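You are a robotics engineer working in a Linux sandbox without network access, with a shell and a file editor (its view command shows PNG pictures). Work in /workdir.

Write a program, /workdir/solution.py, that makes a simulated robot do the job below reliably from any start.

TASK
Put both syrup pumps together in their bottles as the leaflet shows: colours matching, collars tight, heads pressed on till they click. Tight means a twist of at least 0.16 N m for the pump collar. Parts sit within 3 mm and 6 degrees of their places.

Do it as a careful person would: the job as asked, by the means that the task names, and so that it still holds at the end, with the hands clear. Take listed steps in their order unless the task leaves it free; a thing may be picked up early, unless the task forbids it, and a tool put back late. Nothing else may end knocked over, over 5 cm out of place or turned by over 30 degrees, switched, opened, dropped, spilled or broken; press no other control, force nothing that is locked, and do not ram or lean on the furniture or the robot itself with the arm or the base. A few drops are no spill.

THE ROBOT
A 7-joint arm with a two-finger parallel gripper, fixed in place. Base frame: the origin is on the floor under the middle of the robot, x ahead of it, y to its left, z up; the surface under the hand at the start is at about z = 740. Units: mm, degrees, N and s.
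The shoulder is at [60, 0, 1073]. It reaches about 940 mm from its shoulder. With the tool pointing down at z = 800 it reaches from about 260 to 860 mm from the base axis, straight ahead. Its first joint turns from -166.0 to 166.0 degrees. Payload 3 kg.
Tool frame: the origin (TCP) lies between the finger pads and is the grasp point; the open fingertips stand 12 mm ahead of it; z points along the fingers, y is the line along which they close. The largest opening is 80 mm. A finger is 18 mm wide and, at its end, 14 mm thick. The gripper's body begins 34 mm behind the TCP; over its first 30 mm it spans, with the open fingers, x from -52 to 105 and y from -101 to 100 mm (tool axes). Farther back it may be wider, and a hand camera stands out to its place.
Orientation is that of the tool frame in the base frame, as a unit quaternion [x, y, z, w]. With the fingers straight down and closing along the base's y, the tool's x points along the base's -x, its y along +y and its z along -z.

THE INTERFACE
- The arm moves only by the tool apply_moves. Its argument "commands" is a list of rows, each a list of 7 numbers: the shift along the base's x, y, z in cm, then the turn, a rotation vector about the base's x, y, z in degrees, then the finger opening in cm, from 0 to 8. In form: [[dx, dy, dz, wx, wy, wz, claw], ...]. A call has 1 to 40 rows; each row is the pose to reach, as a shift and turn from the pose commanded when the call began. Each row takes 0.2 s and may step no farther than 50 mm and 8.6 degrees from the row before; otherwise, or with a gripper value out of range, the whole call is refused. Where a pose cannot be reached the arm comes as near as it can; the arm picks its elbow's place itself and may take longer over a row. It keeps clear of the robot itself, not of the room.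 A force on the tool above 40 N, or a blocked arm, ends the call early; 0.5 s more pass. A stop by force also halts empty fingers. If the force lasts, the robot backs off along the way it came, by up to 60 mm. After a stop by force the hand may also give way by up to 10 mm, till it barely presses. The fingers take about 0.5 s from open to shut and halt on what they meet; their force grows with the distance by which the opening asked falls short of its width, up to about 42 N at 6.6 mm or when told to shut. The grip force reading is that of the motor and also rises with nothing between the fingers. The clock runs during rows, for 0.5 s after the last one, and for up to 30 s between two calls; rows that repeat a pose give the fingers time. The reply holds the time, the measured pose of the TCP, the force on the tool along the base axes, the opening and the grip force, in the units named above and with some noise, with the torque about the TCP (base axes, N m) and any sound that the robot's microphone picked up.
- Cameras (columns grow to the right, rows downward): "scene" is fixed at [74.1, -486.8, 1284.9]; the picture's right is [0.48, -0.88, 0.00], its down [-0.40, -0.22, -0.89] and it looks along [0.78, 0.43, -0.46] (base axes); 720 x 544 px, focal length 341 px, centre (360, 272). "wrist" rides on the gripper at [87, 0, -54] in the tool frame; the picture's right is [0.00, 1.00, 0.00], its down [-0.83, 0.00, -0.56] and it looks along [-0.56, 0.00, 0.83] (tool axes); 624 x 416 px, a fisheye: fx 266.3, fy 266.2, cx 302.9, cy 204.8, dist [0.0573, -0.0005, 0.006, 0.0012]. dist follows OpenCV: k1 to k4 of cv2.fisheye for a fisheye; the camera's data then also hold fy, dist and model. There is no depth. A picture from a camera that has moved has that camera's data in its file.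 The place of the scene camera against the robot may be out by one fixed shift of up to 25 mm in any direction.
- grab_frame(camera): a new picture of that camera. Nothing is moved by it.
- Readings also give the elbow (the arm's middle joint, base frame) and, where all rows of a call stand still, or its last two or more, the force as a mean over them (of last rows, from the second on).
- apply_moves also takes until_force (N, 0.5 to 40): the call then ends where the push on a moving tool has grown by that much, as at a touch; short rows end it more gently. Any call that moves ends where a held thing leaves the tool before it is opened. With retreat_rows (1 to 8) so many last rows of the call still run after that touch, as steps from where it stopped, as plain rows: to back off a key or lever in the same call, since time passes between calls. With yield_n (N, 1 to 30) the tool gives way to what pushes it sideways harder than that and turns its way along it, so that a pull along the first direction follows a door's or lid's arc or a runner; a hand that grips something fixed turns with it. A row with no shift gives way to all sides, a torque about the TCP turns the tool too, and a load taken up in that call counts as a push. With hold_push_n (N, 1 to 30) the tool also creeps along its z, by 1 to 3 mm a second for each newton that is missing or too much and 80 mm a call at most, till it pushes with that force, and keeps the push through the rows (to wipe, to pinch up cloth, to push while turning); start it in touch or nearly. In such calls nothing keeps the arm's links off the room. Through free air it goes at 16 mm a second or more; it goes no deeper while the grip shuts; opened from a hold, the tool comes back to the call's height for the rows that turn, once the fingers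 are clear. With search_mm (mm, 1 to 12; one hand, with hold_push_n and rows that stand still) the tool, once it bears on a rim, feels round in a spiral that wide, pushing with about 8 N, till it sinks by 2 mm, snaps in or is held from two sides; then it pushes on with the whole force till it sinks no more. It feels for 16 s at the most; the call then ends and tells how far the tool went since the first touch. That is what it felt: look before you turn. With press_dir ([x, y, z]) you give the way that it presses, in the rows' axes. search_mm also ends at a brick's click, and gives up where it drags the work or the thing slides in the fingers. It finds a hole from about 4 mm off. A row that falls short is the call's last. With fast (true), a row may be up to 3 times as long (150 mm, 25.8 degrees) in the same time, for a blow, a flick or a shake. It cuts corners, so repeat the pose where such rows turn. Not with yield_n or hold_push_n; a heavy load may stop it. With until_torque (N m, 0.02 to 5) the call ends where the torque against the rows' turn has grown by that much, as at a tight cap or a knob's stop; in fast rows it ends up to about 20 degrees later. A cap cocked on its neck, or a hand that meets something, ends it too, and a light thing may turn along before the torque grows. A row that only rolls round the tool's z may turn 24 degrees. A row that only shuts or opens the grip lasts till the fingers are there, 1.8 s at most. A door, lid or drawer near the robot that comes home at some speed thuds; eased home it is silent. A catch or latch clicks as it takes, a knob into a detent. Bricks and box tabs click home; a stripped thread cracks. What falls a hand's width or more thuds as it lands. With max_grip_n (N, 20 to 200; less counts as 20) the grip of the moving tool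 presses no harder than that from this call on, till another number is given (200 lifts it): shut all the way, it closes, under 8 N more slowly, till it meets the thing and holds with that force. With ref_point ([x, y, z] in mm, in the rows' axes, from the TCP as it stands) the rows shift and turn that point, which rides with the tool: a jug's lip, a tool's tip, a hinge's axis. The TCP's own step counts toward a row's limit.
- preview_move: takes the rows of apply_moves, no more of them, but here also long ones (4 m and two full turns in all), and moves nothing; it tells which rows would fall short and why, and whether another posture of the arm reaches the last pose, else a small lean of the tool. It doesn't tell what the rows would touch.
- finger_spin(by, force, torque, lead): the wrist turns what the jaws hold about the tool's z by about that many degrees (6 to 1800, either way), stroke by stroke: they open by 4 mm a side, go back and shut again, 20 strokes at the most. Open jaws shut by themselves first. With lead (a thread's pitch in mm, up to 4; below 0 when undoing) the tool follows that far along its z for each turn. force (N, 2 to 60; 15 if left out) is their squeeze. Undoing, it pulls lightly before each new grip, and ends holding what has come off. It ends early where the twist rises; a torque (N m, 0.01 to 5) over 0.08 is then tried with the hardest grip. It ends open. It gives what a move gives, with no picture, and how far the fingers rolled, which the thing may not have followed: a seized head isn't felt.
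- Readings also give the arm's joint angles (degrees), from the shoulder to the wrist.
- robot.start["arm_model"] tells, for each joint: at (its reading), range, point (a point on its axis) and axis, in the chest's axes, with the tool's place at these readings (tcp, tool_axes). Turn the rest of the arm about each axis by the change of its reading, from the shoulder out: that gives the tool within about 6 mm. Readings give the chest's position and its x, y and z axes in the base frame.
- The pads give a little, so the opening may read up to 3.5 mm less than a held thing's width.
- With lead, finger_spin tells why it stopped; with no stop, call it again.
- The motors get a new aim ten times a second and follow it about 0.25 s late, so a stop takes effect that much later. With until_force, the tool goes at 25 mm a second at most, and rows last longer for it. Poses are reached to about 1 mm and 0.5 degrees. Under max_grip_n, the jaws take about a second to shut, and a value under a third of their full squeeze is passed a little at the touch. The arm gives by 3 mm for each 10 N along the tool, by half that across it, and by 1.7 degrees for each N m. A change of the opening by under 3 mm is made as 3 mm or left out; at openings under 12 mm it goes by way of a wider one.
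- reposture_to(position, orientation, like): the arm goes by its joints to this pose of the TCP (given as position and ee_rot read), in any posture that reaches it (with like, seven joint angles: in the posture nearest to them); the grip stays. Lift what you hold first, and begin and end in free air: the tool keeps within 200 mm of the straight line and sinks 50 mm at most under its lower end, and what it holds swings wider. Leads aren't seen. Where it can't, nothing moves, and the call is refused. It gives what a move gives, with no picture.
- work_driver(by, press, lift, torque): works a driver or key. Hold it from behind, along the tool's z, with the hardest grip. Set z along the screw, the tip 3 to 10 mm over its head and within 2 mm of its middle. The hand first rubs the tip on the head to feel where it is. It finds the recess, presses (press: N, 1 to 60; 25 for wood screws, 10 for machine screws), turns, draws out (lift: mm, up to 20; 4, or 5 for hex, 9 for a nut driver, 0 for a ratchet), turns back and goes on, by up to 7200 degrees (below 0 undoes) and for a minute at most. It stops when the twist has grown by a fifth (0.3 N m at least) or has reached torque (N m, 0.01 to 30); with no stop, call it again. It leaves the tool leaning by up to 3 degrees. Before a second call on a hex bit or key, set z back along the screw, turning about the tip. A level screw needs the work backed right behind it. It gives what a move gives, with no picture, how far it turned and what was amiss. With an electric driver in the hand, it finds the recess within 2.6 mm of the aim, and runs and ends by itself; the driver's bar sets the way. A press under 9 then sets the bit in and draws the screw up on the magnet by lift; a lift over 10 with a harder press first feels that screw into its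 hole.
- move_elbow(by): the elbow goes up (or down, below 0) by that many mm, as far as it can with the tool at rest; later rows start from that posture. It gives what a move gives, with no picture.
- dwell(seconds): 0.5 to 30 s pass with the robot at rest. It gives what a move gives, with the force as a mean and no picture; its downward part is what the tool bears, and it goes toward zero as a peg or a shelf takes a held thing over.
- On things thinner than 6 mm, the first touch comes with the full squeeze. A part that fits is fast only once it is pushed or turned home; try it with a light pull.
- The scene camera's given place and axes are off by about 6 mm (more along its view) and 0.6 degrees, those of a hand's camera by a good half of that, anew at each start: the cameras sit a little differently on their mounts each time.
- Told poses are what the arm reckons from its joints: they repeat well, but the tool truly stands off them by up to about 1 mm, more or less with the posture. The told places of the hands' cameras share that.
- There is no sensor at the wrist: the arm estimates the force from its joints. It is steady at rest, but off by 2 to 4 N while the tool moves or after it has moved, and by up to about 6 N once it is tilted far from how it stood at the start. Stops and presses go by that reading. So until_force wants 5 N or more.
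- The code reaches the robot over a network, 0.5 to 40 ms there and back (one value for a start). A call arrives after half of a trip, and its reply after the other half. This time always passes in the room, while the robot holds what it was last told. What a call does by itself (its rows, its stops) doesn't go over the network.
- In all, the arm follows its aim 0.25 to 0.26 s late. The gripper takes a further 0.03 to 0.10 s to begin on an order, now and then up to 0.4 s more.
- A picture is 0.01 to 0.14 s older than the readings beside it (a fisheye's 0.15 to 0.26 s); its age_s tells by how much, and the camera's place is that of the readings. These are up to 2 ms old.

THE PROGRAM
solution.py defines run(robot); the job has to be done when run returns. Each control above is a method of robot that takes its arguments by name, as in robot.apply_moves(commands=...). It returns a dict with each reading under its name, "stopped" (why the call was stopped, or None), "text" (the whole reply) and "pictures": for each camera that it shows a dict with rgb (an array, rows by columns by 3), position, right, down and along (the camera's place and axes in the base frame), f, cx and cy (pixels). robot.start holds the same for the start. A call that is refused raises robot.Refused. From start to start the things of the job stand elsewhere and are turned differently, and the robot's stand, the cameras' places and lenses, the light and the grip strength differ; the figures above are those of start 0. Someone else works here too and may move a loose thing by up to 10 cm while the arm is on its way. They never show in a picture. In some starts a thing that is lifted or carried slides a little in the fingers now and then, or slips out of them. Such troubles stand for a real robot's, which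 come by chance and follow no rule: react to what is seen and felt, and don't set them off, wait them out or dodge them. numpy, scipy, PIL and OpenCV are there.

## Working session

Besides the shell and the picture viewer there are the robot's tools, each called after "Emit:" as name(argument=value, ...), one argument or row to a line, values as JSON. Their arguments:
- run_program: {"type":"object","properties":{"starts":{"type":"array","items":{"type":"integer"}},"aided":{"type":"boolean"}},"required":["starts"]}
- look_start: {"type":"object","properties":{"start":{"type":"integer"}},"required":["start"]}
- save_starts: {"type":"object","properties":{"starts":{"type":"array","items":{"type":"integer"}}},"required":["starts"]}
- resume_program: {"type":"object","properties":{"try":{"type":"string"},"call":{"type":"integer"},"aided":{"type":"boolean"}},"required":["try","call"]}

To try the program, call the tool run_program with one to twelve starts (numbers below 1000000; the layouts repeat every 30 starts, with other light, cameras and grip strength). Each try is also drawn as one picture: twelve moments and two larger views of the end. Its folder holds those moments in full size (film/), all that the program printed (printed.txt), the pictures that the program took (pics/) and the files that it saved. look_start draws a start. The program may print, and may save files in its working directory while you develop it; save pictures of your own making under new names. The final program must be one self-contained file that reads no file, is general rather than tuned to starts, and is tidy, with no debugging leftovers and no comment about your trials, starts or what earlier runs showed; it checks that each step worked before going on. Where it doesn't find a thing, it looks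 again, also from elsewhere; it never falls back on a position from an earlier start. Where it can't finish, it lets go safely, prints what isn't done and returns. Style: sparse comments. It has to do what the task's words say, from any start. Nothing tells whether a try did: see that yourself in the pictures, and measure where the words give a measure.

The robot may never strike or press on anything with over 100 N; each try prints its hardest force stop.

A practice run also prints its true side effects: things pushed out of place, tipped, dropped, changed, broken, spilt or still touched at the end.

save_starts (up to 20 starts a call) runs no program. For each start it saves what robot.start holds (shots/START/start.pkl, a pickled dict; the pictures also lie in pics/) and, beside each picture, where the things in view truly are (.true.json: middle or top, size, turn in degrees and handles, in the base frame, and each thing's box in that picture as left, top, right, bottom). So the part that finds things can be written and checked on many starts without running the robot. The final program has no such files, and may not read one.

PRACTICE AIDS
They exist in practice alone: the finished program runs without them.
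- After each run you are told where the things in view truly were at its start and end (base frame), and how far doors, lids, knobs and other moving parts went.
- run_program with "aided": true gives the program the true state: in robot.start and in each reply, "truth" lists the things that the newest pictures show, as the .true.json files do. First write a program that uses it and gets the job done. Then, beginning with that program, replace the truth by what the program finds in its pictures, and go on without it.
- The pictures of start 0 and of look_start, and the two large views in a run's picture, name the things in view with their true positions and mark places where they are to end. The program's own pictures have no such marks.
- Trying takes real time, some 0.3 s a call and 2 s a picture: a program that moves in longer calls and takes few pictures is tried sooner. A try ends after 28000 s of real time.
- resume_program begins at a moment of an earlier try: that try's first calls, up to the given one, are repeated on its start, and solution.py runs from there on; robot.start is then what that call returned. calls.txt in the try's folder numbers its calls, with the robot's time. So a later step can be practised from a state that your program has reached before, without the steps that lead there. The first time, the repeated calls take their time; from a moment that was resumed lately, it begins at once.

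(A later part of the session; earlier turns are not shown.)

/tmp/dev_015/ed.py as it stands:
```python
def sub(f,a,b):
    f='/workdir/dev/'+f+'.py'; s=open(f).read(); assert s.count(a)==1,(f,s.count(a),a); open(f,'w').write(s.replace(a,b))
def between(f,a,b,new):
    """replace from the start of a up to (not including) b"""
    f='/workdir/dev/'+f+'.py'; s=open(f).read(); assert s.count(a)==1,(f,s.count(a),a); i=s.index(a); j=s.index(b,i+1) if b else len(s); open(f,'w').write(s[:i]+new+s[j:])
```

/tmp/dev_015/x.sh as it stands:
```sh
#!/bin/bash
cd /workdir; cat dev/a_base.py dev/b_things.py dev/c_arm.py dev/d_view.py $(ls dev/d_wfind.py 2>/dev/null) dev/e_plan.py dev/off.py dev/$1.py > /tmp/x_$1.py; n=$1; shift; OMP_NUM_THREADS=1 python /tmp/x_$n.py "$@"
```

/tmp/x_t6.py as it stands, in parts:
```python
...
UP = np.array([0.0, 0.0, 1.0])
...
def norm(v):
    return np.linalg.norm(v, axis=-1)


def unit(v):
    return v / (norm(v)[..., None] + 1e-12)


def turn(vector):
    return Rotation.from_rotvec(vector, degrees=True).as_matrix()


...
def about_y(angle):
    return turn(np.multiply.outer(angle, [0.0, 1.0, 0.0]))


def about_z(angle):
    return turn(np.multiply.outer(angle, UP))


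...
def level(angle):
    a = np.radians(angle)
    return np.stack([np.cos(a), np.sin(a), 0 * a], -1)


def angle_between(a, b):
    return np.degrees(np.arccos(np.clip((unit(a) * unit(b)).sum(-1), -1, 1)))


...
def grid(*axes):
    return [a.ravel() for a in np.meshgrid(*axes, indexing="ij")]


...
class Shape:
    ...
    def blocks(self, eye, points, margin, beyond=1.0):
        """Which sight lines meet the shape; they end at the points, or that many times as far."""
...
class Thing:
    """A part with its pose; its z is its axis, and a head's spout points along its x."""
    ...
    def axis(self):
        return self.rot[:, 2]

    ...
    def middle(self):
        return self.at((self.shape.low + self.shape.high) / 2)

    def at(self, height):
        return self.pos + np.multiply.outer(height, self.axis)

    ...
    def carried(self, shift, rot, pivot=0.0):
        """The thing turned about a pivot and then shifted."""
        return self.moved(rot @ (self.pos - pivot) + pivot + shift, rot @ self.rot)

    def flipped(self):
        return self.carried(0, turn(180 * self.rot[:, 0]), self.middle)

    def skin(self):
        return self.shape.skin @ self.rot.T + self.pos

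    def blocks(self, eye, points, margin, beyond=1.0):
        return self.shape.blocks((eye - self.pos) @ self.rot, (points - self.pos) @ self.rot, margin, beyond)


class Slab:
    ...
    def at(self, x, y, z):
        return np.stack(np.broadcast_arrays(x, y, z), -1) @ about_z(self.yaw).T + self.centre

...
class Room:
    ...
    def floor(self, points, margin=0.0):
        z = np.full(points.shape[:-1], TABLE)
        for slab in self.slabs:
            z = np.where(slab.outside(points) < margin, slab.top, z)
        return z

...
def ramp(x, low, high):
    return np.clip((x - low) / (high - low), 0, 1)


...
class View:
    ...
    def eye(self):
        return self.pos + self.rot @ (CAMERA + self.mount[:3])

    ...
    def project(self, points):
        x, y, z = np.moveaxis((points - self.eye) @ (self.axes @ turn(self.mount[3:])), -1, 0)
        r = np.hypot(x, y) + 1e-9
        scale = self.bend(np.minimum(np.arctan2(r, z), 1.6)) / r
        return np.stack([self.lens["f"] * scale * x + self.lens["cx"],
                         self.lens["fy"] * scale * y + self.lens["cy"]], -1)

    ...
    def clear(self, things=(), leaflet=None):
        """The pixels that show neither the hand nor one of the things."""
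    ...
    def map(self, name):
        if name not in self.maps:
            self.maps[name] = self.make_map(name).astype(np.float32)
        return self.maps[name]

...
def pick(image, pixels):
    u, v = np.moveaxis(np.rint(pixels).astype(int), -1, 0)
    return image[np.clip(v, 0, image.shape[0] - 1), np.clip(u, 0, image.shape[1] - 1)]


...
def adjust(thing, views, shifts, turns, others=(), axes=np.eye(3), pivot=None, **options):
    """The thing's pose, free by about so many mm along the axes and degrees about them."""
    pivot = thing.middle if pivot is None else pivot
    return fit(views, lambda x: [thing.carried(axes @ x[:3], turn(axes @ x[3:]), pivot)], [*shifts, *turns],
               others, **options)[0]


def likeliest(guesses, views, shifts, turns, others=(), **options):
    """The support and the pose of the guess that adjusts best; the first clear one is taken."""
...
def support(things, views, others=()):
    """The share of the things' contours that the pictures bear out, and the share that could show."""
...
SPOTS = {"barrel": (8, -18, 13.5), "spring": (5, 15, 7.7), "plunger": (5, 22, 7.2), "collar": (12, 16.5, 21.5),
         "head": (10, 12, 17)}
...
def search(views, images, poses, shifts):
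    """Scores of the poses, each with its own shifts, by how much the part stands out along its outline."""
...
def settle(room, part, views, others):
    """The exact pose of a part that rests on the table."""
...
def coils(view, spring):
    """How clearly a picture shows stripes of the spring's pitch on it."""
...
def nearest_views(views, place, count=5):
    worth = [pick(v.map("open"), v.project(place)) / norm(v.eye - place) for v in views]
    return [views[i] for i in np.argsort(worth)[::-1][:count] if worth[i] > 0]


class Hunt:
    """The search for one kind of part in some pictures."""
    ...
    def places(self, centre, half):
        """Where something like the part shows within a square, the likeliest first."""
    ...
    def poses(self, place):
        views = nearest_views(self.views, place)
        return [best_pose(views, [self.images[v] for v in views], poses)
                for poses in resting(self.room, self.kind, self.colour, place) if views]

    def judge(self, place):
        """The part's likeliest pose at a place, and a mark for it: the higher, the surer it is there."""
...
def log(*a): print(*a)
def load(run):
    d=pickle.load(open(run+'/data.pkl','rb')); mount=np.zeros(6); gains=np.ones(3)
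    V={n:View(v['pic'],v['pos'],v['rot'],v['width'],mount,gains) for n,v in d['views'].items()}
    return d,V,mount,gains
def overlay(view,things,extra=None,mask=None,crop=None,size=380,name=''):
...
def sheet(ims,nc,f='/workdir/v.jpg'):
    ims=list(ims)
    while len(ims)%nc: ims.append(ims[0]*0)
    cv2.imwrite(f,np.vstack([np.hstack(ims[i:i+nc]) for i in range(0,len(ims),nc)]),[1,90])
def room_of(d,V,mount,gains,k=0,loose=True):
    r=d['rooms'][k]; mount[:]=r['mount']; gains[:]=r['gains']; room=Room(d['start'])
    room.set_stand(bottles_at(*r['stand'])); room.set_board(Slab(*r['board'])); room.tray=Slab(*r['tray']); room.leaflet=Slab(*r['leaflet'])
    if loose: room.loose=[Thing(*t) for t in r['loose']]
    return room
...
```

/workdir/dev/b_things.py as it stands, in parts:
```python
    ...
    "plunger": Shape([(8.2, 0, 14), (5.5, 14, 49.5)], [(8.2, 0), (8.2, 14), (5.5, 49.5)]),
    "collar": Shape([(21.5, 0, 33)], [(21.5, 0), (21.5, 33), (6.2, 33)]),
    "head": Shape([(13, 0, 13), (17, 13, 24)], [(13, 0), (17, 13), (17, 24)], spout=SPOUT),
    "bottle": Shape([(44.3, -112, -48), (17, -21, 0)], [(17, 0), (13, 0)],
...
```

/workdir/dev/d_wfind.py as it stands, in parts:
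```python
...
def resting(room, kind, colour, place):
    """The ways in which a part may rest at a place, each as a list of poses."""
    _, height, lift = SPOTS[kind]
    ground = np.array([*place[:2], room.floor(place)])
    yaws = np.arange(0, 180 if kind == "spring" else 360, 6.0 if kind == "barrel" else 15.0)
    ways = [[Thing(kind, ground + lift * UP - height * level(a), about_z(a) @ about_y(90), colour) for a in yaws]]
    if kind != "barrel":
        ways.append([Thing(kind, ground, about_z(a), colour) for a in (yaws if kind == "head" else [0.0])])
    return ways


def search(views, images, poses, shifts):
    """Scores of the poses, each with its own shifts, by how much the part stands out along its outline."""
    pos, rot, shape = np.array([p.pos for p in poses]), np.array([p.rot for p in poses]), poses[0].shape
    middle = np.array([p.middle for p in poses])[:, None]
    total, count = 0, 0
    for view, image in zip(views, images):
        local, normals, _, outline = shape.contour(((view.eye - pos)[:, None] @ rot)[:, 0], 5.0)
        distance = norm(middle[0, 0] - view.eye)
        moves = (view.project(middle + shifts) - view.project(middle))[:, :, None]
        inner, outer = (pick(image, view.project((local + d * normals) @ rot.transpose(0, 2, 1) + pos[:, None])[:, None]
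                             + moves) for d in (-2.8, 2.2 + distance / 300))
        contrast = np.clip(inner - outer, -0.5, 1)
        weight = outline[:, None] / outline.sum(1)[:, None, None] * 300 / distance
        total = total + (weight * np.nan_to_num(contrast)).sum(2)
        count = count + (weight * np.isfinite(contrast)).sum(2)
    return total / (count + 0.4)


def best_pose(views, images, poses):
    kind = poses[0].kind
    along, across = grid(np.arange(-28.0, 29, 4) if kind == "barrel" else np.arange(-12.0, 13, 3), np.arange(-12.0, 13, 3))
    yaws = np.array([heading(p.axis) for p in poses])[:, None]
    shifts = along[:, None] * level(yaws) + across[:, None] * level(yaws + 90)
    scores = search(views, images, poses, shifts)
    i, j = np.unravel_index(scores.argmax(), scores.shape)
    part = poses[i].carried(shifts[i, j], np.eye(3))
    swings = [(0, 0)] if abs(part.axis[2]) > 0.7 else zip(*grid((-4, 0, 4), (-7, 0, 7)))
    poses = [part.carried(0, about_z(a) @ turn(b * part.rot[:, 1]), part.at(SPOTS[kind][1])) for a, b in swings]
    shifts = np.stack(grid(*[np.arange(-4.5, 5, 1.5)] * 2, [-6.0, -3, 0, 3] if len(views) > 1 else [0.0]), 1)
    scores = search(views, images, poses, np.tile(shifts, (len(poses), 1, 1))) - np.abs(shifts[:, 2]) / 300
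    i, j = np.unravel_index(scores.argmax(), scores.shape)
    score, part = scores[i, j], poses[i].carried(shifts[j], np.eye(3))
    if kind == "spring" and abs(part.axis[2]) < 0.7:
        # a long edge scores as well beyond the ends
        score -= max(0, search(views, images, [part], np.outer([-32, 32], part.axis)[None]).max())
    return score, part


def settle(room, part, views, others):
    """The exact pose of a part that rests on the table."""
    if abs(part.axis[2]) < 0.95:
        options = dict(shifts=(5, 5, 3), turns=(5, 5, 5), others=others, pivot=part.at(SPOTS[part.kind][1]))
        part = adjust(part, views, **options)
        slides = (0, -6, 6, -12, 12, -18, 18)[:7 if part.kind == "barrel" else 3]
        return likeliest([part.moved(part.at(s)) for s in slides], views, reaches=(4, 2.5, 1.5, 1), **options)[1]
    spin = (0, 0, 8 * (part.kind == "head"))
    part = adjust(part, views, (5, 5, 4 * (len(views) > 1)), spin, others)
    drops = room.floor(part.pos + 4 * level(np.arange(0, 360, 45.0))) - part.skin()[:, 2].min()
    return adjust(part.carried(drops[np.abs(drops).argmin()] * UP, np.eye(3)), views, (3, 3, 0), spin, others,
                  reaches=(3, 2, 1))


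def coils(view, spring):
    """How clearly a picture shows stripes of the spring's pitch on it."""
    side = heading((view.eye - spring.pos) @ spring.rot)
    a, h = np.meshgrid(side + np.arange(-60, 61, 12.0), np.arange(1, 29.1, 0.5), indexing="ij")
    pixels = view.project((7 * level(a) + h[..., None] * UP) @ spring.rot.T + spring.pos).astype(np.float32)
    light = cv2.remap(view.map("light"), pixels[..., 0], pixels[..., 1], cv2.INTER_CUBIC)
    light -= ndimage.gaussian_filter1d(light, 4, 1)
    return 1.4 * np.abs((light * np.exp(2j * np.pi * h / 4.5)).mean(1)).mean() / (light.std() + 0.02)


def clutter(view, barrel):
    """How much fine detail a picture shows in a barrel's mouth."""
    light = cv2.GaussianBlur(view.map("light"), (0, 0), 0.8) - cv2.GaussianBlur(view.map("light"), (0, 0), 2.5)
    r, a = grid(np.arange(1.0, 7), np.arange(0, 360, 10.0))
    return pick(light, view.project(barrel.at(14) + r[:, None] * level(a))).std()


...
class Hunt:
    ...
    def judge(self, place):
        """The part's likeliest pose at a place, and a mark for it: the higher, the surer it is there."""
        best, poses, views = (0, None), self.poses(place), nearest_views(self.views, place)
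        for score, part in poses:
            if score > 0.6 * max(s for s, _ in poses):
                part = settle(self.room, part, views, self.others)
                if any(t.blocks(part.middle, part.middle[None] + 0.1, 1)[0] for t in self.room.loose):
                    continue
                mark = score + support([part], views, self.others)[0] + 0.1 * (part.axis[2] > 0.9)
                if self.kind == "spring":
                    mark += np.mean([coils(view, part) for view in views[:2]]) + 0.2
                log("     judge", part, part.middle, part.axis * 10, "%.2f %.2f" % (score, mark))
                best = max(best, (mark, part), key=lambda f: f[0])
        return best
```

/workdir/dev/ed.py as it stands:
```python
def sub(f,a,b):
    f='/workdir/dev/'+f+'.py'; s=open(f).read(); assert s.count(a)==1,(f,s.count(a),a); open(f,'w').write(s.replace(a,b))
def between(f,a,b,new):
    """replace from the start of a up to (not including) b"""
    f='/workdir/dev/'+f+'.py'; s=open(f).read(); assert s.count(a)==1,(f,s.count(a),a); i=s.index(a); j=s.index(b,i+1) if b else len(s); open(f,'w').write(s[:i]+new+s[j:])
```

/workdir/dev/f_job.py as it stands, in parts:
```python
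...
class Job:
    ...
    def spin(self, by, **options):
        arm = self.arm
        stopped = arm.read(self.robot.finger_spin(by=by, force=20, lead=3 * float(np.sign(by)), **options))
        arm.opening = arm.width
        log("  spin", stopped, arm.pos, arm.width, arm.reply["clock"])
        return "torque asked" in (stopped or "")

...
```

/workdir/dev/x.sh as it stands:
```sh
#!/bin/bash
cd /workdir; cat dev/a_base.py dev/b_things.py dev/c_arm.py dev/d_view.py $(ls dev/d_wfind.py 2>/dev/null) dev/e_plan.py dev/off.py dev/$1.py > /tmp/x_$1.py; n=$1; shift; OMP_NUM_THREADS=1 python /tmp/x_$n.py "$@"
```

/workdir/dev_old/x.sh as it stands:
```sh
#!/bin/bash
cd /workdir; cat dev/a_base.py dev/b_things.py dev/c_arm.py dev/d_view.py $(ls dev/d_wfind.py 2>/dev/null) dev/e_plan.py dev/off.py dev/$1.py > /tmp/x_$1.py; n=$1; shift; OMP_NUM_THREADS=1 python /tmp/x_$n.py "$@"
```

Emit:
run_program(
  starts=[3,12,14,15],
  aided=true,
)

```text
start 3: the program ran to its end; ended at 192 s after 95 calls; force stops 0; side effects: none; picture: runs/017_start3/film.png
truly, at the start (base frame, mm): syrup stand middle [654.0, 17.0, 803.0], turned -7.0 degrees; pump barrel middle [515.0, -387.0, 760.0], turned -169.0 degrees; pump spring middle [518.0, -296.0, 764.0], turned -174.0 degrees; red plunger middle [739.0, -344.0, 774.0], turned -134.0 degrees; pump barrel middle [645.0, -249.0, 760.0], turned -135.0 degrees; pump spring middle [596.0, -349.0, 764.0], turned -39.0 degrees; green plunger middle [747.0, -146.0, 774.0], turned 96.0 degrees; pump collar middle [670.0, 280.0, 760.0], turned 90.0 degrees; red pump head middle [555.0, 380.0, 756.0], turned 90.0 degrees; pump collar middle [670.0, 380.0, 760.0], turned 90.0 degrees; green pump head middle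 [555.0, 280.0, 756.0], turned 90.0 degrees; syrup pump leaflet middle [345.0, 18.0, 873.0], turned 91.0 degrees; pump tray middle [610.0, 330.0, 746.0], turned 90.0 degrees
truly, at the end (base frame, mm): syrup stand middle [654.0, 17.0, 803.0], turned -7.0 degrees; pump barrel middle [515.0, -387.0, 760.0], turned -169.0 degrees; pump spring middle [518.0, -296.0, 764.0], turned -174.0 degrees; red plunger middle [739.0, -344.0, 774.0], turned -134.0 degrees; pump barrel middle [645.0, -249.0, 760.0], turned -135.0 degrees; pump spring middle [596.0, -349.0, 764.0], turned -39.0 degrees; green plunger middle [747.0, -146.0, 774.0], turned 96.0 degrees; pump collar middle [632.0, 89.0, 763.0], turned 62.0 degrees; red pump head middle [576.0, 298.0, 757.0], turned 57.0 degrees; pump collar middle [604.0, 397.0, 760.0], turned 90.0 degrees; green pump head middle [544.0, 302.0, 756.0], turned 139.0 degrees; pump tray middle [610.0, 330.0, 746.0], turned 90.0 degrees; syrup pump leaflet middle [345.0, 18.0, 873.0], turned 91.0 degrees; drying board middle [645.0, -254.0, 782.0], turned 95.0 degrees
truly, parts that move: snack box right back ear turns from 90 (shut) to 0 (open) degrees: 0 at the start, 0 to 0 on the way, 0 at the end; snack box back wall turns from 90 (shut) to 0 (open) degrees: 0 at the start, 0 to 0 on the way, 0 at the end
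DROP None [593.2  24.8 983.1] 0.0
TROUBLE the green head is no longer where it was
TROUBLE the collar is no longer where it was
DROP None [605.   43.9 971.9] 0.0 real 313

start 12: the program ran to its end; ended at 326 s after 185 calls; force stops 0; side effects: syrup collar1 on the floor; picture: runs/017_start12/film.png
truly, at the start (base frame, mm): syrup stand middle [581.0, 107.0, 803.0], turned 25.0 degrees; pump barrel middle [673.0, 423.0, 764.0], turned 43.0 degrees; pump spring middle [679.0, 370.0, 764.0], turned -20.0 degrees; red plunger middle [474.0, 250.0, 765.0], turned -161.0 degrees; pump barrel middle [591.0, 362.0, 761.0], turned 7.0 degrees; green plunger middle [421.0, 422.0, 765.0], turned 149.0 degrees; pump collar middle [580.0, -130.0, 760.0], turned -90.0 degrees; red pump head middle [695.0, -230.0, 756.0], turned -90.0 degrees; pump collar middle [580.0, -230.0, 760.0], turned -90.0 degrees; green pump head middle [695.0, -130.0, 756.0], turned -90.0 degrees; pump tray middle [640.0, -180.0, 746.0], turned -90.0 degrees
truly, at the end (base frame, mm): syrup stand middle [581.0, 107.0, 803.0], turned 25.0 degrees; pump barrel middle [673.0, 423.0, 764.0], turned 43.0 degrees; pump spring middle [679.0, 370.0, 764.0], turned -20.0 degrees; red plunger middle [474.0, 250.0, 765.0], turned -161.0 degrees; pump barrel middle [591.0, 362.0, 761.0], turned 7.0 degrees; green plunger middle [421.0, 422.0, 765.0], turned 149.0 degrees; pump collar middle [581.0, 6.0, 762.0], turned 110.0 degrees; red pump head middle [652.0, -131.0, 756.0], turned -50.0 degrees; green pump head middle [598.0, -194.0, 756.0], turned -5.0 degrees; pump tray middle [640.0, -180.0, 746.0], turned -90.0 degrees; syrup pump leaflet middle [911.0, 110.0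, 873.0], turned -89.0 degrees; drying board middle [640.0, 400.0, 782.0], turned -90.0 degrees
DROP None [667.5 -76.4 906.6] 0.0
TROUBLE the green head has shifted
DROP None [532.8  67.6 971.7] 0.0
DROP None [564.8   1.2 948.7] 0.0
TROUBLE the fingers met something beside the red head
TROUBLE the green head has shifted
DROP None [ 677.7 -181.3  949.2] 0.0
DROP None [ 578.5 -180.9  948.2] 0.0
DROP None [504.5 -18.  977.3] 0.0 real 464

start 14: the program ran to its end; ended at 317 s after 177 calls; force stops 0; side effects: none; picture: runs/017_start14/film.png
truly, at the start (base frame, mm): syrup stand middle [666.0, 99.0, 803.0], turned 148.0 degrees; pump barrel middle [629.0, -199.0, 760.0], turned -68.0 degrees; pump spring middle [706.0, -297.0, 764.0], turned 89.0 degrees; red plunger middle [751.0, -339.0, 774.0], turned -56.0 degrees; pump barrel middle [484.0, -368.0, 752.0], turned 29.0 degrees; pump spring middle [513.0, -168.0, 764.0], turned -7.0 degrees; green plunger middle [753.0, -87.0, 774.0], turned 125.0 degrees; pump collar middle [720.0, 330.0, 760.0], turned 90.0 degrees; red pump head middle [605.0, 430.0, 756.0], turned 90.0 degrees; pump collar middle [720.0, 430.0, 760.0], turned 90.0 degrees; green pump head middle [605.0, 330.0, 756.0], turned 90.0 degrees; syrup pump leaflet middle [400.0, 90.0, 873.0], turned 90.0 degrees; pump tray middle [660.0, 380.0, 746.0], turned 90.0 degrees
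truly, at the end (base frame, mm): syrup stand middle [666.0, 99.0, 803.0], turned 148.0 degrees; pump barrel middle [629.0, -199.0, 760.0], turned -68.0 degrees; pump spring middle [706.0, -297.0, 764.0], turned 89.0 degrees; red plunger middle [751.0, -339.0, 774.0], turned -56.0 degrees; pump barrel middle [484.0, -368.0, 752.0], turned 29.0 degrees; pump spring middle [513.0, -168.0, 764.0], turned -7.0 degrees; green plunger middle [753.0, -87.0, 774.0], turned 125.0 degrees; pump collar middle [695.0, 452.0, 760.0], turned 36.0 degrees; red pump head middle [688.0, 297.0, 756.0], turned -91.0 degrees; pump collar middle [869.0, 209.0, 756.0], turned -119.0 degrees; green pump head middle [514.0, 250.0, 763.0], turned -126.0 degrees; pump tray middle [660.0, 380.0, 746.0], turned 90.0 degrees
DROP None [706.9 187.9 963.4] 0.0
DROP None [ 614.3  131.7 1002.6] 0.0
DROP None [730.7 125.  953. ] 0.0
DROP None [721.3  72.2 978. ] 0.0
TROUBLE a place is out of reach
DROP None [666.2 500.8 940.2] 0.0 real 458

start 15: the program ran to its end; ended at 486 s after 272 calls; force stops 0; side effects: none; picture: runs/017_start15/film.png
truly, at the start (base frame, mm): syrup stand middle [650.0, -56.0, 803.0], turned 5.0 degrees; pump barrel middle [476.0, -267.0, 761.0], turned 153.0 degrees; pump spring middle [668.0, -195.0, 764.0], turned 104.0 degrees; red plunger middle [868.0, -204.0, 765.0], turned 161.0 degrees; pump barrel middle [576.0, -469.0, 754.0], turned 121.0 degrees; green plunger middle [797.0, -222.0, 747.0], turned -98.0 degrees; pump collar middle [670.0, 230.0, 760.0], turned 90.0 degrees; red pump head middle [555.0, 330.0, 756.0], turned 90.0 degrees; pump collar middle [670.0, 330.0, 760.0], turned 90.0 degrees; green pump head middle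 [555.0, 230.0, 756.0], turned 90.0 degrees; pump tray middle [610.0, 280.0, 746.0], turned 90.0 degrees; syrup pump leaflet middle [338.0, -13.0, 873.0], turned 92.0 degrees
truly, at the end (base frame, mm): syrup stand middle [650.0, -56.0, 803.0], turned 5.0 degrees; pump barrel middle [476.0, -267.0, 761.0], turned 153.0 degrees; pump spring middle [668.0, -195.0, 764.0], turned 104.0 degrees; red plunger middle [868.0, -204.0, 765.0], turned 161.0 degrees; pump barrel middle [576.0, -469.0, 754.0], turned 121.0 degrees; green plunger middle [797.0, -222.0, 747.0], turned -98.0 degrees; pump collar middle [605.0, 282.0, 766.0], turned 135.0 degrees; red pump head middle [540.0, 306.0, 756.0], turned -20.0 degrees; pump collar middle [707.0, 324.0, 760.0], turned 7.0 degrees; green pump head middle [681.0, 72.0, 752.0], turned 40.0 degrees; pump tray middle [610.0, 280.0, 746.0], turned 90.0 degrees
truly, parts that move: snack box back wall turns from 90 (shut) to 0 (open) degrees: 0 at the start, 0 to 0 on the way, 0 at the end; snack box left back ear turns from 90 (shut) to 0 (open) degrees: 0 at the start, 0 to 0 on the way, 0 at the end
DROP None [608.4  17.9 986.8] 0.0
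DROP None [687.9  47.2 960.1] 0.0
DROP None [645.5  45.9 936.3] 0.0
DROP None [676.6 141.9 919.5] 0.0
DROP None [630.4 264.4 934.7] 0.0
TROUBLE a place is out of reach
DROP None [446.1 365.8 977. ] 0.0
DROP None [514.7 338.9 961.5] 0.0
TROUBLE a place is out of reach
DROP None [744.8 295.9 961. ] 0.0 real 697
```

```bash
cd /workdir; grep -H "^SAMPLE" runs/017_*/log.txt | sed 's/runs.017_//; s/.log.txt:SAMPLE//; s/  */ /g' | cut -c1-130; cat > dev/t6.py <<'E'
import re,glob
ims=[]
for f in sorted(glob.glob('runs/017_*')):
    d,V,mount,gains=load(f); room=room_of(d,V,mount,gains)
    for l in open(f+'/log.txt'):
        m=re.match(r'SAMPLE (.*?) (\d+) (\d+) \[(.*?)\] (\d+)',l)
        if m and int(m[5])>3:
            c=np.array(m[4].split(),float); i=int(m[2])+int(m[3])
            for k in (i-2,i-1): ims.append(overlay(V[k],[],crop=(c,45),size=200,name='%s %d t%s'%(f[14:],k,m[5])))
sheet(ims,6)
E
dev/x.sh t6
```

```text
start12 red head 15 6 [ 652. -131. 756.] 0 -50.0 [34.0, 64.0, 24.0] from [667.3 -76.6 900.8]
start12 collar 23 6 [572. -12. 762.] 90 25.0 [43.0, 43.0, 33.0] from [533. 68. 952.9]
start12 collar 30 6 [ 527. -230. 760.] 0 -45.0 [43.0, 43.0, 33.0] from [564.7 1.2 930. ]
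start12 collar 39 6 [ 650. -198. 760.] 0 -11.0 [43.0, 43.0, 33.0] from [ 677.6 -181.4 930.4]
start12 green head 46 6 [ 598. -194. 756.] 0 -5.0 [34.0, 64.0, 24.0] from [ 578.5 -181.2 942.1]
start12 collar 53 6 [581. 6. 762.] 90 110.0 [43.0, 43.0, 33.0] from [504.3 -18.1 958.8]
start14 red head 17 6 [688. 297. 756.] 180 -91.0 [34.0, 64.0, 24.0] from [707.1 188.1 957. ]
start14 green head 24 6 [514. 250. 763.] 88 -129.0 [34.0, 64.0, 24.0] from [614.1 131.5 997. ]
start14 collar 31 6 [728. 198. 756.] 0 55.0 [43.0, 43.0, 33.0] from [731.2 124.9 934.3]
start14 collar 38 6 [869. 209. 756.] 180 -119.0 [43.0, 43.0, 33.0] from [721.2 72.1 959.7]
start14 collar 48 6 [695. 452. 760.] 0 36.0 [43.0, 43.0, 33.0] from [666.6 500.8 921.4]
start15 red head 19 6 [622. 35. 752.] 0 28.0 [34.0, 64.0, 24.0] from [608.5 17.7 980.9]
start15 green head 26 6 [681. 73. 752.] 0 40.0 [34.0, 64.0, 24.0] from [688. 47. 953.9]
start15 collar 33 6 [605. 282. 766.] 90 135.0 [43.0, 43.0, 33.0] from [645.6 46.1 917.4]
start15 collar 40 6 [684. 192. 760.] 0 68.0 [43.0, 43.0, 33.0] from [676.3 141.9 901.1]
start15 red head 47 6 [648. 190. 756.] 0 10.0 [34.0, 64.0, 24.0] from [630.8 263.9 922.5]
start15 collar 57 6 [492. 351. 760.] 0 35.0 [43.0, 43.0, 33.0] from [446.1 365.8 958.4]
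start15 red head 64 6 [540. 306. 756.] 0 -20.0 [34.0, 64.0, 24.0] from [514.7 338.9 955.4]
start15 collar 74 6 [707. 324. 760.] 0 7.0 [43.0, 43.0, 33.0] from [744.9 296.5 943.1]
start3 red head 17 6 [576. 298. 757.] 95 57.0 [34.0, 64.0, 24.0] from [593.2 24.7 977. ]
start3 collar 26 6 [632. 89. 763.] 19 62.0 [43.0, 43.0, 33.0] from [605. 43.9 953.2]
```

View /workdir/v.jpg

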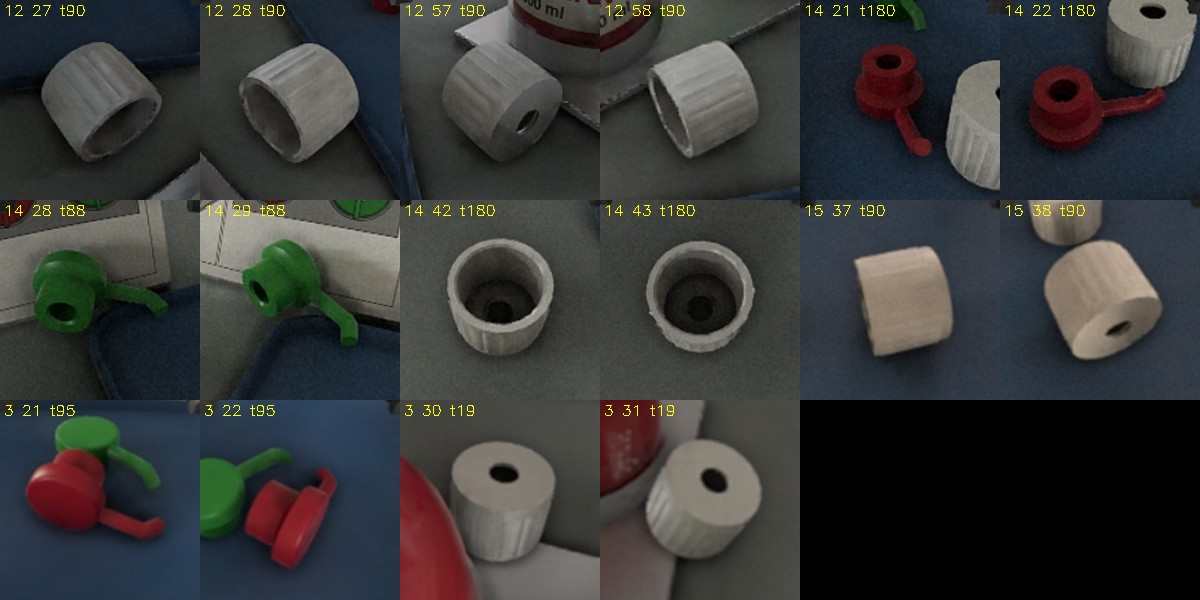

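```bash
cd /workdir/dev; python - <<'E'
from ed import *
sub('b_things','[(21.5, 0), (21.5, 33), (6.2, 33)])','[(21.5, 0), (18, 0), (21.5, 33), (6.2, 33)])')
sub('b_things','[(13, 0), (17, 13), (17, 24)]','[(13, 0), (6, 0), (17, 13), (17, 24)]')
between('d_wfind','    ways = [[Thing(kind, ground + lift','def search(','''    ways = [[Thing(kind, ground + lift * UP - height * level(a), about_z(a) @ about_y(90) @ about_z(roll), colour)
             for a in yaws] for roll in ((73, -73) if kind == "head" else [0])]
    if kind != "barrel":
        ways.append([Thing(kind, ground, about_z(a), colour) for a in (yaws if kind == "head" else [0.0])])
    if kind == "head":
        ways.append([head.flipped() for head in ways[-1]])
    return ways


''')
between('d_wfind','    spin = (0, 0, 8 * (part.kind == "head"))','def coils(','''    spin = (0, 0, 8 * (part.kind == "head"))
    part = adjust(part, views, (5, 5, 4 * (len(views) > 1)), spin, others)
    drops = room.floor(part.pos + 4 * level(np.arange(0, 360, 45.0))) - part.skin()[:, 2].min()
    part = adjust(part.carried(drops[np.abs(drops).argmin()] * UP, np.eye(3)), views, (3, 3, 0), spin, others,
                  reaches=(3, 2, 1))
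    share = support([part], views, others)[0]
    if share < 0.75 and part.kind in ("collar", "head") and len(views) > 1:
        # it may stand aslant on an edge
        aslant = [part.carried(3 * UP, turn(12 * level(a)), part.middle) for a in range(0, 360, 90)]
        part = max((share + 0.12, part), likeliest(aslant, views, (4, 4, 4), (10, 10, spin[2]), others),
                   key=lambda f: f[0])[1]
    return part


''')
between('d_wfind','        best, poses, views = (0, None)',None,'''        best, poses, views = (0, None), self.poses(place), nearest_views(self.views, place)
        if self.kind == "collar":
            poses += [(score, part.flipped()) for score, part in poses]
        for score, part in poses:
            if score > 0.6 * max(s for s, _ in poses):
                part = settle(self.room, part, views, self.others)
                if any(t.blocks(part.middle, part.middle[None] + 0.1, 1)[0] for t in self.room.loose):
                    continue
                mark = score + support([part], views, self.others)[0] + 0.07 * (abs(part.axis[2]) > 0.9)
                if self.kind == "spring":
                    mark += np.mean([coils(view, part) for view in views[:2]]) + 0.2
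                log("     judge", part, part.middle, part.axis * 10, "%.2f %.2f" % (score, mark))
                best = max(best, (mark, part), key=lambda f: f[0])
        return best


''')
E
cd ..; cat > dev/t7.py <<'E'
import re,glob
ims=[]; J=[]
def log(*a):
    if 'judge' in a[0]: J.append('%d:%s'%(angle_between(a[3],UP),a[4].replace(' ','/').replace('0.','.')))
for f in sorted(glob.glob('runs/017_*')):
    d,V,mount,gains=load(f); k=0
    for l in open(f+'/log.txt'):
        m=re.match(r'SAMPLE (.*?) (\d+) (\d+) \[(.*?)\] (\d+)',l)
        if not m: continue
        k+=1
        if int(m[5])<3 and sys.argv[1:]!=['all']: continue
        room=room_of(d,V,mount,gains,k); c=np.array(m[4].split(),float); i,n=int(m[2]),int(m[3]); w=m[1].split(); kind,col=w[-1],(w[0] if len(w)>1 else None)
        room.loose=[t for t in room.loose if norm(t.middle-c)>25]
        for vs in ([V[j] for j in range(i,i+4)],[V[j] for j in range(i+4,i+n)]):
            h=Hunt(room,vs,kind,col); P=h.places(c+[40,30,0],320) if len(vs)==4 else [c+[3,-3,0]]; J.clear(); t0=time.time()
            j=np.argmin([norm((p-c)[:2]) for p in P]) if P else -1
            mark,part=h.judge(P[j]) if P else (0,None)
            print(f[14:],i,kind,'t'+m[5],'rank',j,'mark %.2f'%mark, part and 'tilt %d err %s'%(angle_between(part.axis,UP),part.middle+(kind=='head')*15*part.rot[:,0]-c),' '.join(J),'%ds'%(time.time()-t0))
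            if int(m[5])>3: ims.append(overlay(V[i+n-1],[part] if part else [],crop=(c,45),size=200,name='%s %d t%s'%(f[14:],i,m[5])))
sheet(ims,6)
E
dev/x.sh t7 | sed 's/  */ /g'
```

```text
12 23 collar t90 rank 0 mark 1.66 tilt 87 err [ 0.1 0.4 -1.5] 92:.88/1.65 0:.76/1.18 87:.88/1.66 179:.76/1.15 1s
12 23 collar t90 rank 0 mark 1.68 tilt 90 err [-0.2 1.3 -0.2] 92:.86/1.65 0:.59/.96 90:.86/1.68 179:.59/.96 0s
12 53 collar t90 rank 0 mark 1.77 tilt 90 err [ 0.3 1.1 -0.7] 90:.88/1.77 0:.72/1.12 89:.88/1.74 179:.72/1.07 1s
12 53 collar t90 rank 0 mark 1.47 tilt 90 err [0.2 1.1 0.1] 89:.68/1.30 90:.68/1.47 162:.42/.86 0s
14 17 head t180 rank 0 mark 1.65 tilt 179 err [-0.8 -0.4 0. ] 83:.68/1.11 99:.63/.99 17:.73/1.42 179:.87/1.65 1s
14 17 head t180 rank 0 mark 1.45 tilt 179 err [-2.7 7.2 0. ] 81:.70/1.21 99:.62/1.06 19:.67/1.40 179:.68/1.45 1s
14 24 head t88 rank 0 mark 1.20 tilt 88 err [-0.2 0.7 0.6] 88:.61/1.13 88:.64/1.20 0:.58/1.06 154:.45/.90 1s
14 24 head t88 rank 0 mark 1.08 tilt 23 err [-2.3 0.7 -6.7] 93:.54/.86 87:.53/.91 23:.43/1.08 0s
14 38 collar t180 rank 0 mark 1.67 tilt 179 err [-0.4 -0.1 0.5] 94:.68/1.09 0:.79/1.56 81:.68/1.07 179:.79/1.67 0s
14 38 collar t180 rank 0 mark 1.93 tilt 179 err [-0.1 -0.3 0.5] 93:.59/1.00 0:.91/1.80 80:.59/1.00 179:.91/1.93 0s
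15 33 collar t90 rank 0 mark 1.47 tilt 90 err [-0.1 1. -2. ] 90:.85/1.36 16:.75/1.14 90:.85/1.47 179:.75/1.03 1s
15 33 collar t90 rank 0 mark 1.80 tilt 90 err [ 0.4 -0.6 -0.8] 89:.91/1.68 0:.69/1.02 90:.91/1.80 170:.69/1.10 1s
3 17 head t95 rank 2 mark 0.77 tilt 0 err [-16.3 -20.5 -1. ] 0:.39/.77 179:.39/.66 2s
3 17 head t95 rank 0 mark 1.14 tilt 22 err [-17.2 -20.9 1.6] 83:.62/.98 22:.56/1.14 179:.52/.89 1s
3 26 collar t19 rank 0 mark 1.75 tilt 18 err [-0.9 0.3 -1.3] 85:.70/.94 18:.82/1.75 95:.70/.98 161:.82/1.48 2s
3 26 collar t19 rank 0 mark 1.63 tilt 19 err [-0.3 0.4 -0.5] 86:.79/1.17 19:.69/1.63 90:.79/1.19 160:.69/1.35 1s
```

View /workdir/v.jpg

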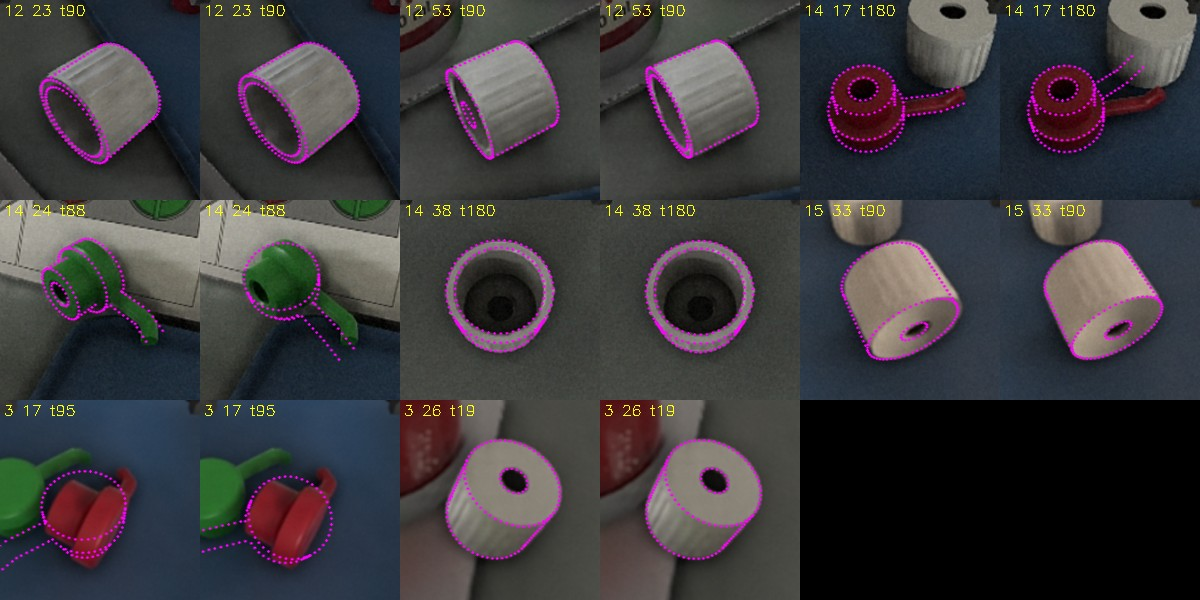

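```bash
cd /workdir/dev; python - <<'E'
from ed import *
sub('d_wfind','    return total / (count + 0.4)','    return total / ((count if shape.spout is None else count.max()) + 0.4)')
sub('d_wfind','''    swings = [(0, 0)] if abs(part.axis[2]) > 0.7 else zip(*grid((-4, 0, 4), (-7, 0, 7)))
    poses = [part.carried(0, about_z(a) @ turn(b * part.rot[:, 1]), part.at(SPOTS[kind][1])) for a, b in swings]
''','''    lying, across = abs(part.axis[2]) < 0.7, np.cross(UP, part.axis)
    swings = itertools.product([0, -4, 4][:1 + 2 * (lying or kind == "head")], [0, -7, 7][:1 + 2 * lying],
                               [0, -14, 14][:1 + 2 * (lying and kind == "head")])
    poses = [part.carried(0, about_z(a) @ turn(b * across) @ turn(c * part.axis), part.at(SPOTS[kind][1]))
             for a, b, c in swings]
''')
sub('d_wfind','6.0 if kind == "barrel" else 15.0','{"barrel": 6.0, "head": 10.0}.get(kind, 15.0)')
sub('d_wfind','def clutter(','''def mouth(views, collar):
    """How well the pictures bear out that a collar's mouth is a hollow and its top is flat."""
    total, count, ring = 0, 0.2, level(np.arange(0, 360, 15.0)) @ collar.rot.T
    for view, (height, side) in itertools.product(views, ((0, -1), (33, 1))):
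        middle = collar.at(height)
        weight = ramp(side * unit(view.eye - middle) @ collar.axis, 0.2, 0.5) * pick(view.map("open"), view.project(middle))
        inner, rim = (pick(view.map("light"), view.project(middle + r * ring)) for r in (12, 19.7))
        if weight: log('mouth', '%d:%.2f' % (height, np.abs(inner - np.median(rim)).mean()))
        total, count = total - side * weight * (2 * ramp(np.abs(inner - np.median(rim)).mean(), 0.04, 0.24) - 1), count + weight
    return total / count


def clutter(''')
sub('d_wfind','''                log("     judge"''','''                if self.kind == "collar":
                    mark += 0.15 * (mouth(views, part) - 0.6)
                log("     judge"''')
E
cd ..; sed -i "s/^    if 'judge' in a\[0\]/    if a[0]=='mouth' and len(sys.argv)>2: J.append(a[1])\n    if 'judge' in a[0]/; s/for vs in (\[V\[j\] for j in range(i,i+4)\],\[V\[j\] for j in range(i+4,i+n)\])/for vs in ([V[j] for j in range(i,i+4)],[V[j] for j in range(i,i+n)])/" dev/t7.py; dev/x.sh t7 x m | sed 's/  */ /g; s/:0\./:./g' | awk '{ if($3=="collar"){ s=""; for(i=1;i<=NF;i++){ if($i ~ /\//){ if(!(n++)) s=s" "$i } else if(!n) s=s" "$i }; n=0; print s; s=""; for(i=1;i<=NF;i++) if($i ~ /\//) s=s" "$i; print "      "s } else print }' | cut -c1-170
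```

```text
 12 23 collar t90 rank 0 mark 1.57 tilt 92 err [ 0.1 0.5 -1.5] 33:.26 33:.06 92:.88/1.57
       92:.88/1.57 0:.76/1.17 87:.88/1.56 179:.76/.99
 12 23 collar t90 rank 0 mark 1.79 tilt 90 err [-0.2 1.3 -0.3] 0:.26 0:.32 0:.41 90:.90/1.79
       90:.90/1.79 0:.66/1.02 90:.90/1.48 179:.66/.86
 12 53 collar t90 rank 0 mark 1.78 tilt 89 err [ 0.3 1.1 -0.7] 33:.27 33:.32 90:.88/1.54
       90:.88/1.54 0:.72/.95 89:.88/1.78 179:.72/1.07
 12 53 collar t90 rank 0 mark 1.69 tilt 89 err [ 0.1 1.1 -0.1] 0:.16 33:.36 33:.38 90:.86/1.46
       90:.86/1.46 0:.58/.71 89:.86/1.69 179:.58/.99
14 17 head t180 rank 0 mark 1.56 tilt 179 err [-0.8 -0.4 0. ] 69:.59/1.02 102:.54/.89 17:.64/1.34 179:.78/1.56 4s
14 17 head t180 rank 0 mark 1.35 tilt 179 err [-25.9 10.9 0. ] 82:.61/1.07 101:.57/.96 14:.59/1.22 179:.60/1.35 4s
14 24 head t88 rank 0 mark 1.07 tilt 88 err [-0.1 0.7 0.6] 69:.46/.86 88:.51/1.07 0:.45/.92 166:.32/.78 4s
14 24 head t88 rank 0 mark 0.86 tilt 19 err [-2.1 2.9 -2. ] 92:.36/.67 75:.36/.68 19:.30/.86 160:.26/.73 3s
 14 38 collar t180 rank 0 mark 1.72 tilt 179 err [-0.4 -0.1 0.5] 0:.45 0:.19 94:.68/1.11
       94:.68/1.11 0:.79/1.33 81:.68/.85 179:.79/1.72
 14 38 collar t180 rank 0 mark 1.93 tilt 179 err [-0.1 -0.3 0.5] 0:.58 0:.28 93:.62/.99
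       93:.62/.99 0:.91/1.52 80:.62/.77 179:.91/1.93
 15 33 collar t90 rank 0 mark 1.36 tilt 90 err [-0.1 1. -2. ] 0:.16 0:.12 90:.85/1.30
       90:.85/1.30 16:.75/1.07 90:.85/1.36 179:.75/.92
 15 33 collar t90 rank 0 mark 1.63 tilt 90 err [ 0.3 -0.6 -0.9] 0:.15 0:.16 0:.13 90:.94/1.53
       90:.94/1.53 10:.73/1.02 90:.94/1.63 170:.73/1.02
3 17 head t95 rank 1 mark 0.00 None 1s
3 17 head t95 rank 0 mark 0.73 tilt 0 err [ 5.8 -3.1 -1. ] 0:.41/.73 3s
 3 26 collar t19 rank 0 mark 1.77 tilt 18 err [-0.9 0.3 -1.3] 33:.17 0:.10 33:.31 85:.70/.78
       85:.70/.78 18:.82/1.77 95:.70/.98 161:.82/1.28
 3 26 collar t19 rank 0 mark 1.77 tilt 18 err [-0.8 0.6 -1.2] 33:.14 0:.27 33:.09 0:.32 94:.71/.99
       94:.71/.99 18:.79/1.77 87:.71/.92 161:.79/1.21
```

View /workdir/v.jpg

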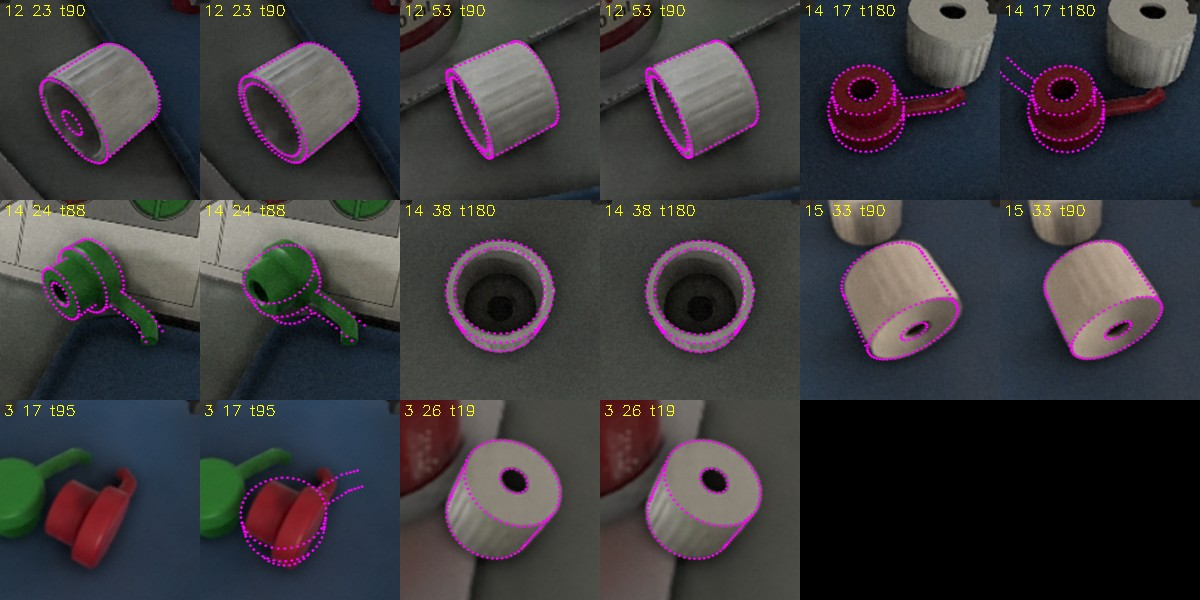

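```bash
cd /workdir/dev; python - <<'E'
from ed import *
between('d_wfind','    total, count, ring = 0, 0.2','def clutter(','''    r, a = grid((10.0, 13, 16), np.arange(0, 360, 15.0))
    total, count, face = 0, 0.2, (r[:, None] * level(a)) @ collar.rot.T
    for view, (height, side) in itertools.product(views, ((0, -1), (33, 1))):
        middle = collar.at(height)
        weight = ramp(side * unit(view.eye - middle) @ collar.axis, 0.25, 0.55) * pick(view.map("open"), view.project(middle))
        light = pick(view.map("light"), view.project(middle + face))
        uneven = np.abs(light - np.median(light)).mean()
        if weight: log('mouth', '%d:%.2f' % (height, uneven))
        total, count = total - side * weight * (2 * ramp(uneven, 0.03, 0.12) - 1), count + weight
    return total / count


''')
sub('t7','P=h.places(c+[40,30,0],320) if len(vs)==4 else [c+[3,-3,0]]','P=h.places(c+[40,30,0],320)')
E
cd ..;  dev/x.sh t7 x m | sed 's/  */ /g; s/:0\./:./g' | awk '{ if($3=="collar"){ s=""; for(i=1;i<=NF;i++){ if($i ~ /\//){ if(!(n++)) s=s" "$i } else if(!n) s=s" "$i }; n=0; t=""; for(i=1;i<=NF;i++) if($i ~ /\//) t=t" "$i; print s" ## "t } else print }' | sed 's/rank . //; s/err \[[^]]*\]//' | cut -c1-170
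```

```text
 12 23 collar t90 mark 1.59 tilt 87  33:.14 33:.06 92:.88/1.53 ##  92:.88/1.53 0:.76/1.05 87:.88/1.59 179:.76/1.09
 12 23 collar t90 mark 1.78 tilt 90  33:.13 33:.13 33:.15 90:.89/1.45 ##  90:.89/1.45 0:.66/.92 90:.89/1.78 179:.66/.94
 12 53 collar t90 mark 1.73 tilt 89  33:.15 33:.09 90:.88/1.60 ##  90:.88/1.60 0:.72/1.01 89:.88/1.73 179:.72/1.01
 12 53 collar t90 mark 1.63 tilt 89  0:.16 33:.15 90:.84/1.49 ##  90:.84/1.49 0:.60/.77 89:.84/1.63 179:.60/.90
14 17 head t180 mark 1.56 tilt 179  69:.59/1.02 102:.54/.89 17:.64/1.34 179:.78/1.56 2s
14 17 head t180 mark 1.66 tilt 179  81:.64/1.10 100:.61/.99 14:.64/1.28 179:.83/1.66 4s
14 24 head t88 mark 1.07 tilt 88  69:.46/.86 88:.51/1.07 0:.45/.92 166:.32/.78 3s
14 24 head t88 mark 0.99 tilt 89  91:.39/.76 89:.36/.99 22:.32/.90 161:.26/.72 5s
 14 38 collar t180 mark 1.72 tilt 179  0:.18 0:.13 94:.68/1.13 ##  94:.68/1.13 0:.79/1.33 81:.68/.85 179:.79/1.72
 14 38 collar t180 mark 0.29 tilt 87  33:.21 33:.08 33:.03 91:.19/.20 ##  91:.19/.20 0:.13/.23 87:.19/.29 179:.13/.16
 15 33 collar t90 mark 1.40 tilt 90  0:.17 90:.85/1.40 ##  90:.85/1.40 16:.75/.99 90:.85/1.26 179:.75/.95
 15 33 collar t90 mark 1.65 tilt 90  0:.16 0:.17 90:.94/1.65 ##  90:.94/1.65 10:.72/.99 90:.94/1.51 169:.72/1.05
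3 17 head t95 mark 0.00 None 1s
3 17 head t95 mark 0.77 tilt 179  179:.47/.77 2s
 3 26 collar t19 mark 1.73 tilt 18  0:.13 33:.30 85:.70/.81 ##  85:.70/.81 18:.82/1.73 95:.70/.95 161:.82/1.32
 3 26 collar t19 mark 1.76 tilt 18  33:.14 33:.09 0:.31 91:.70/.85 ##  91:.70/.85 18:.78/1.76 85:.70/.90 161:.78/1.20
```

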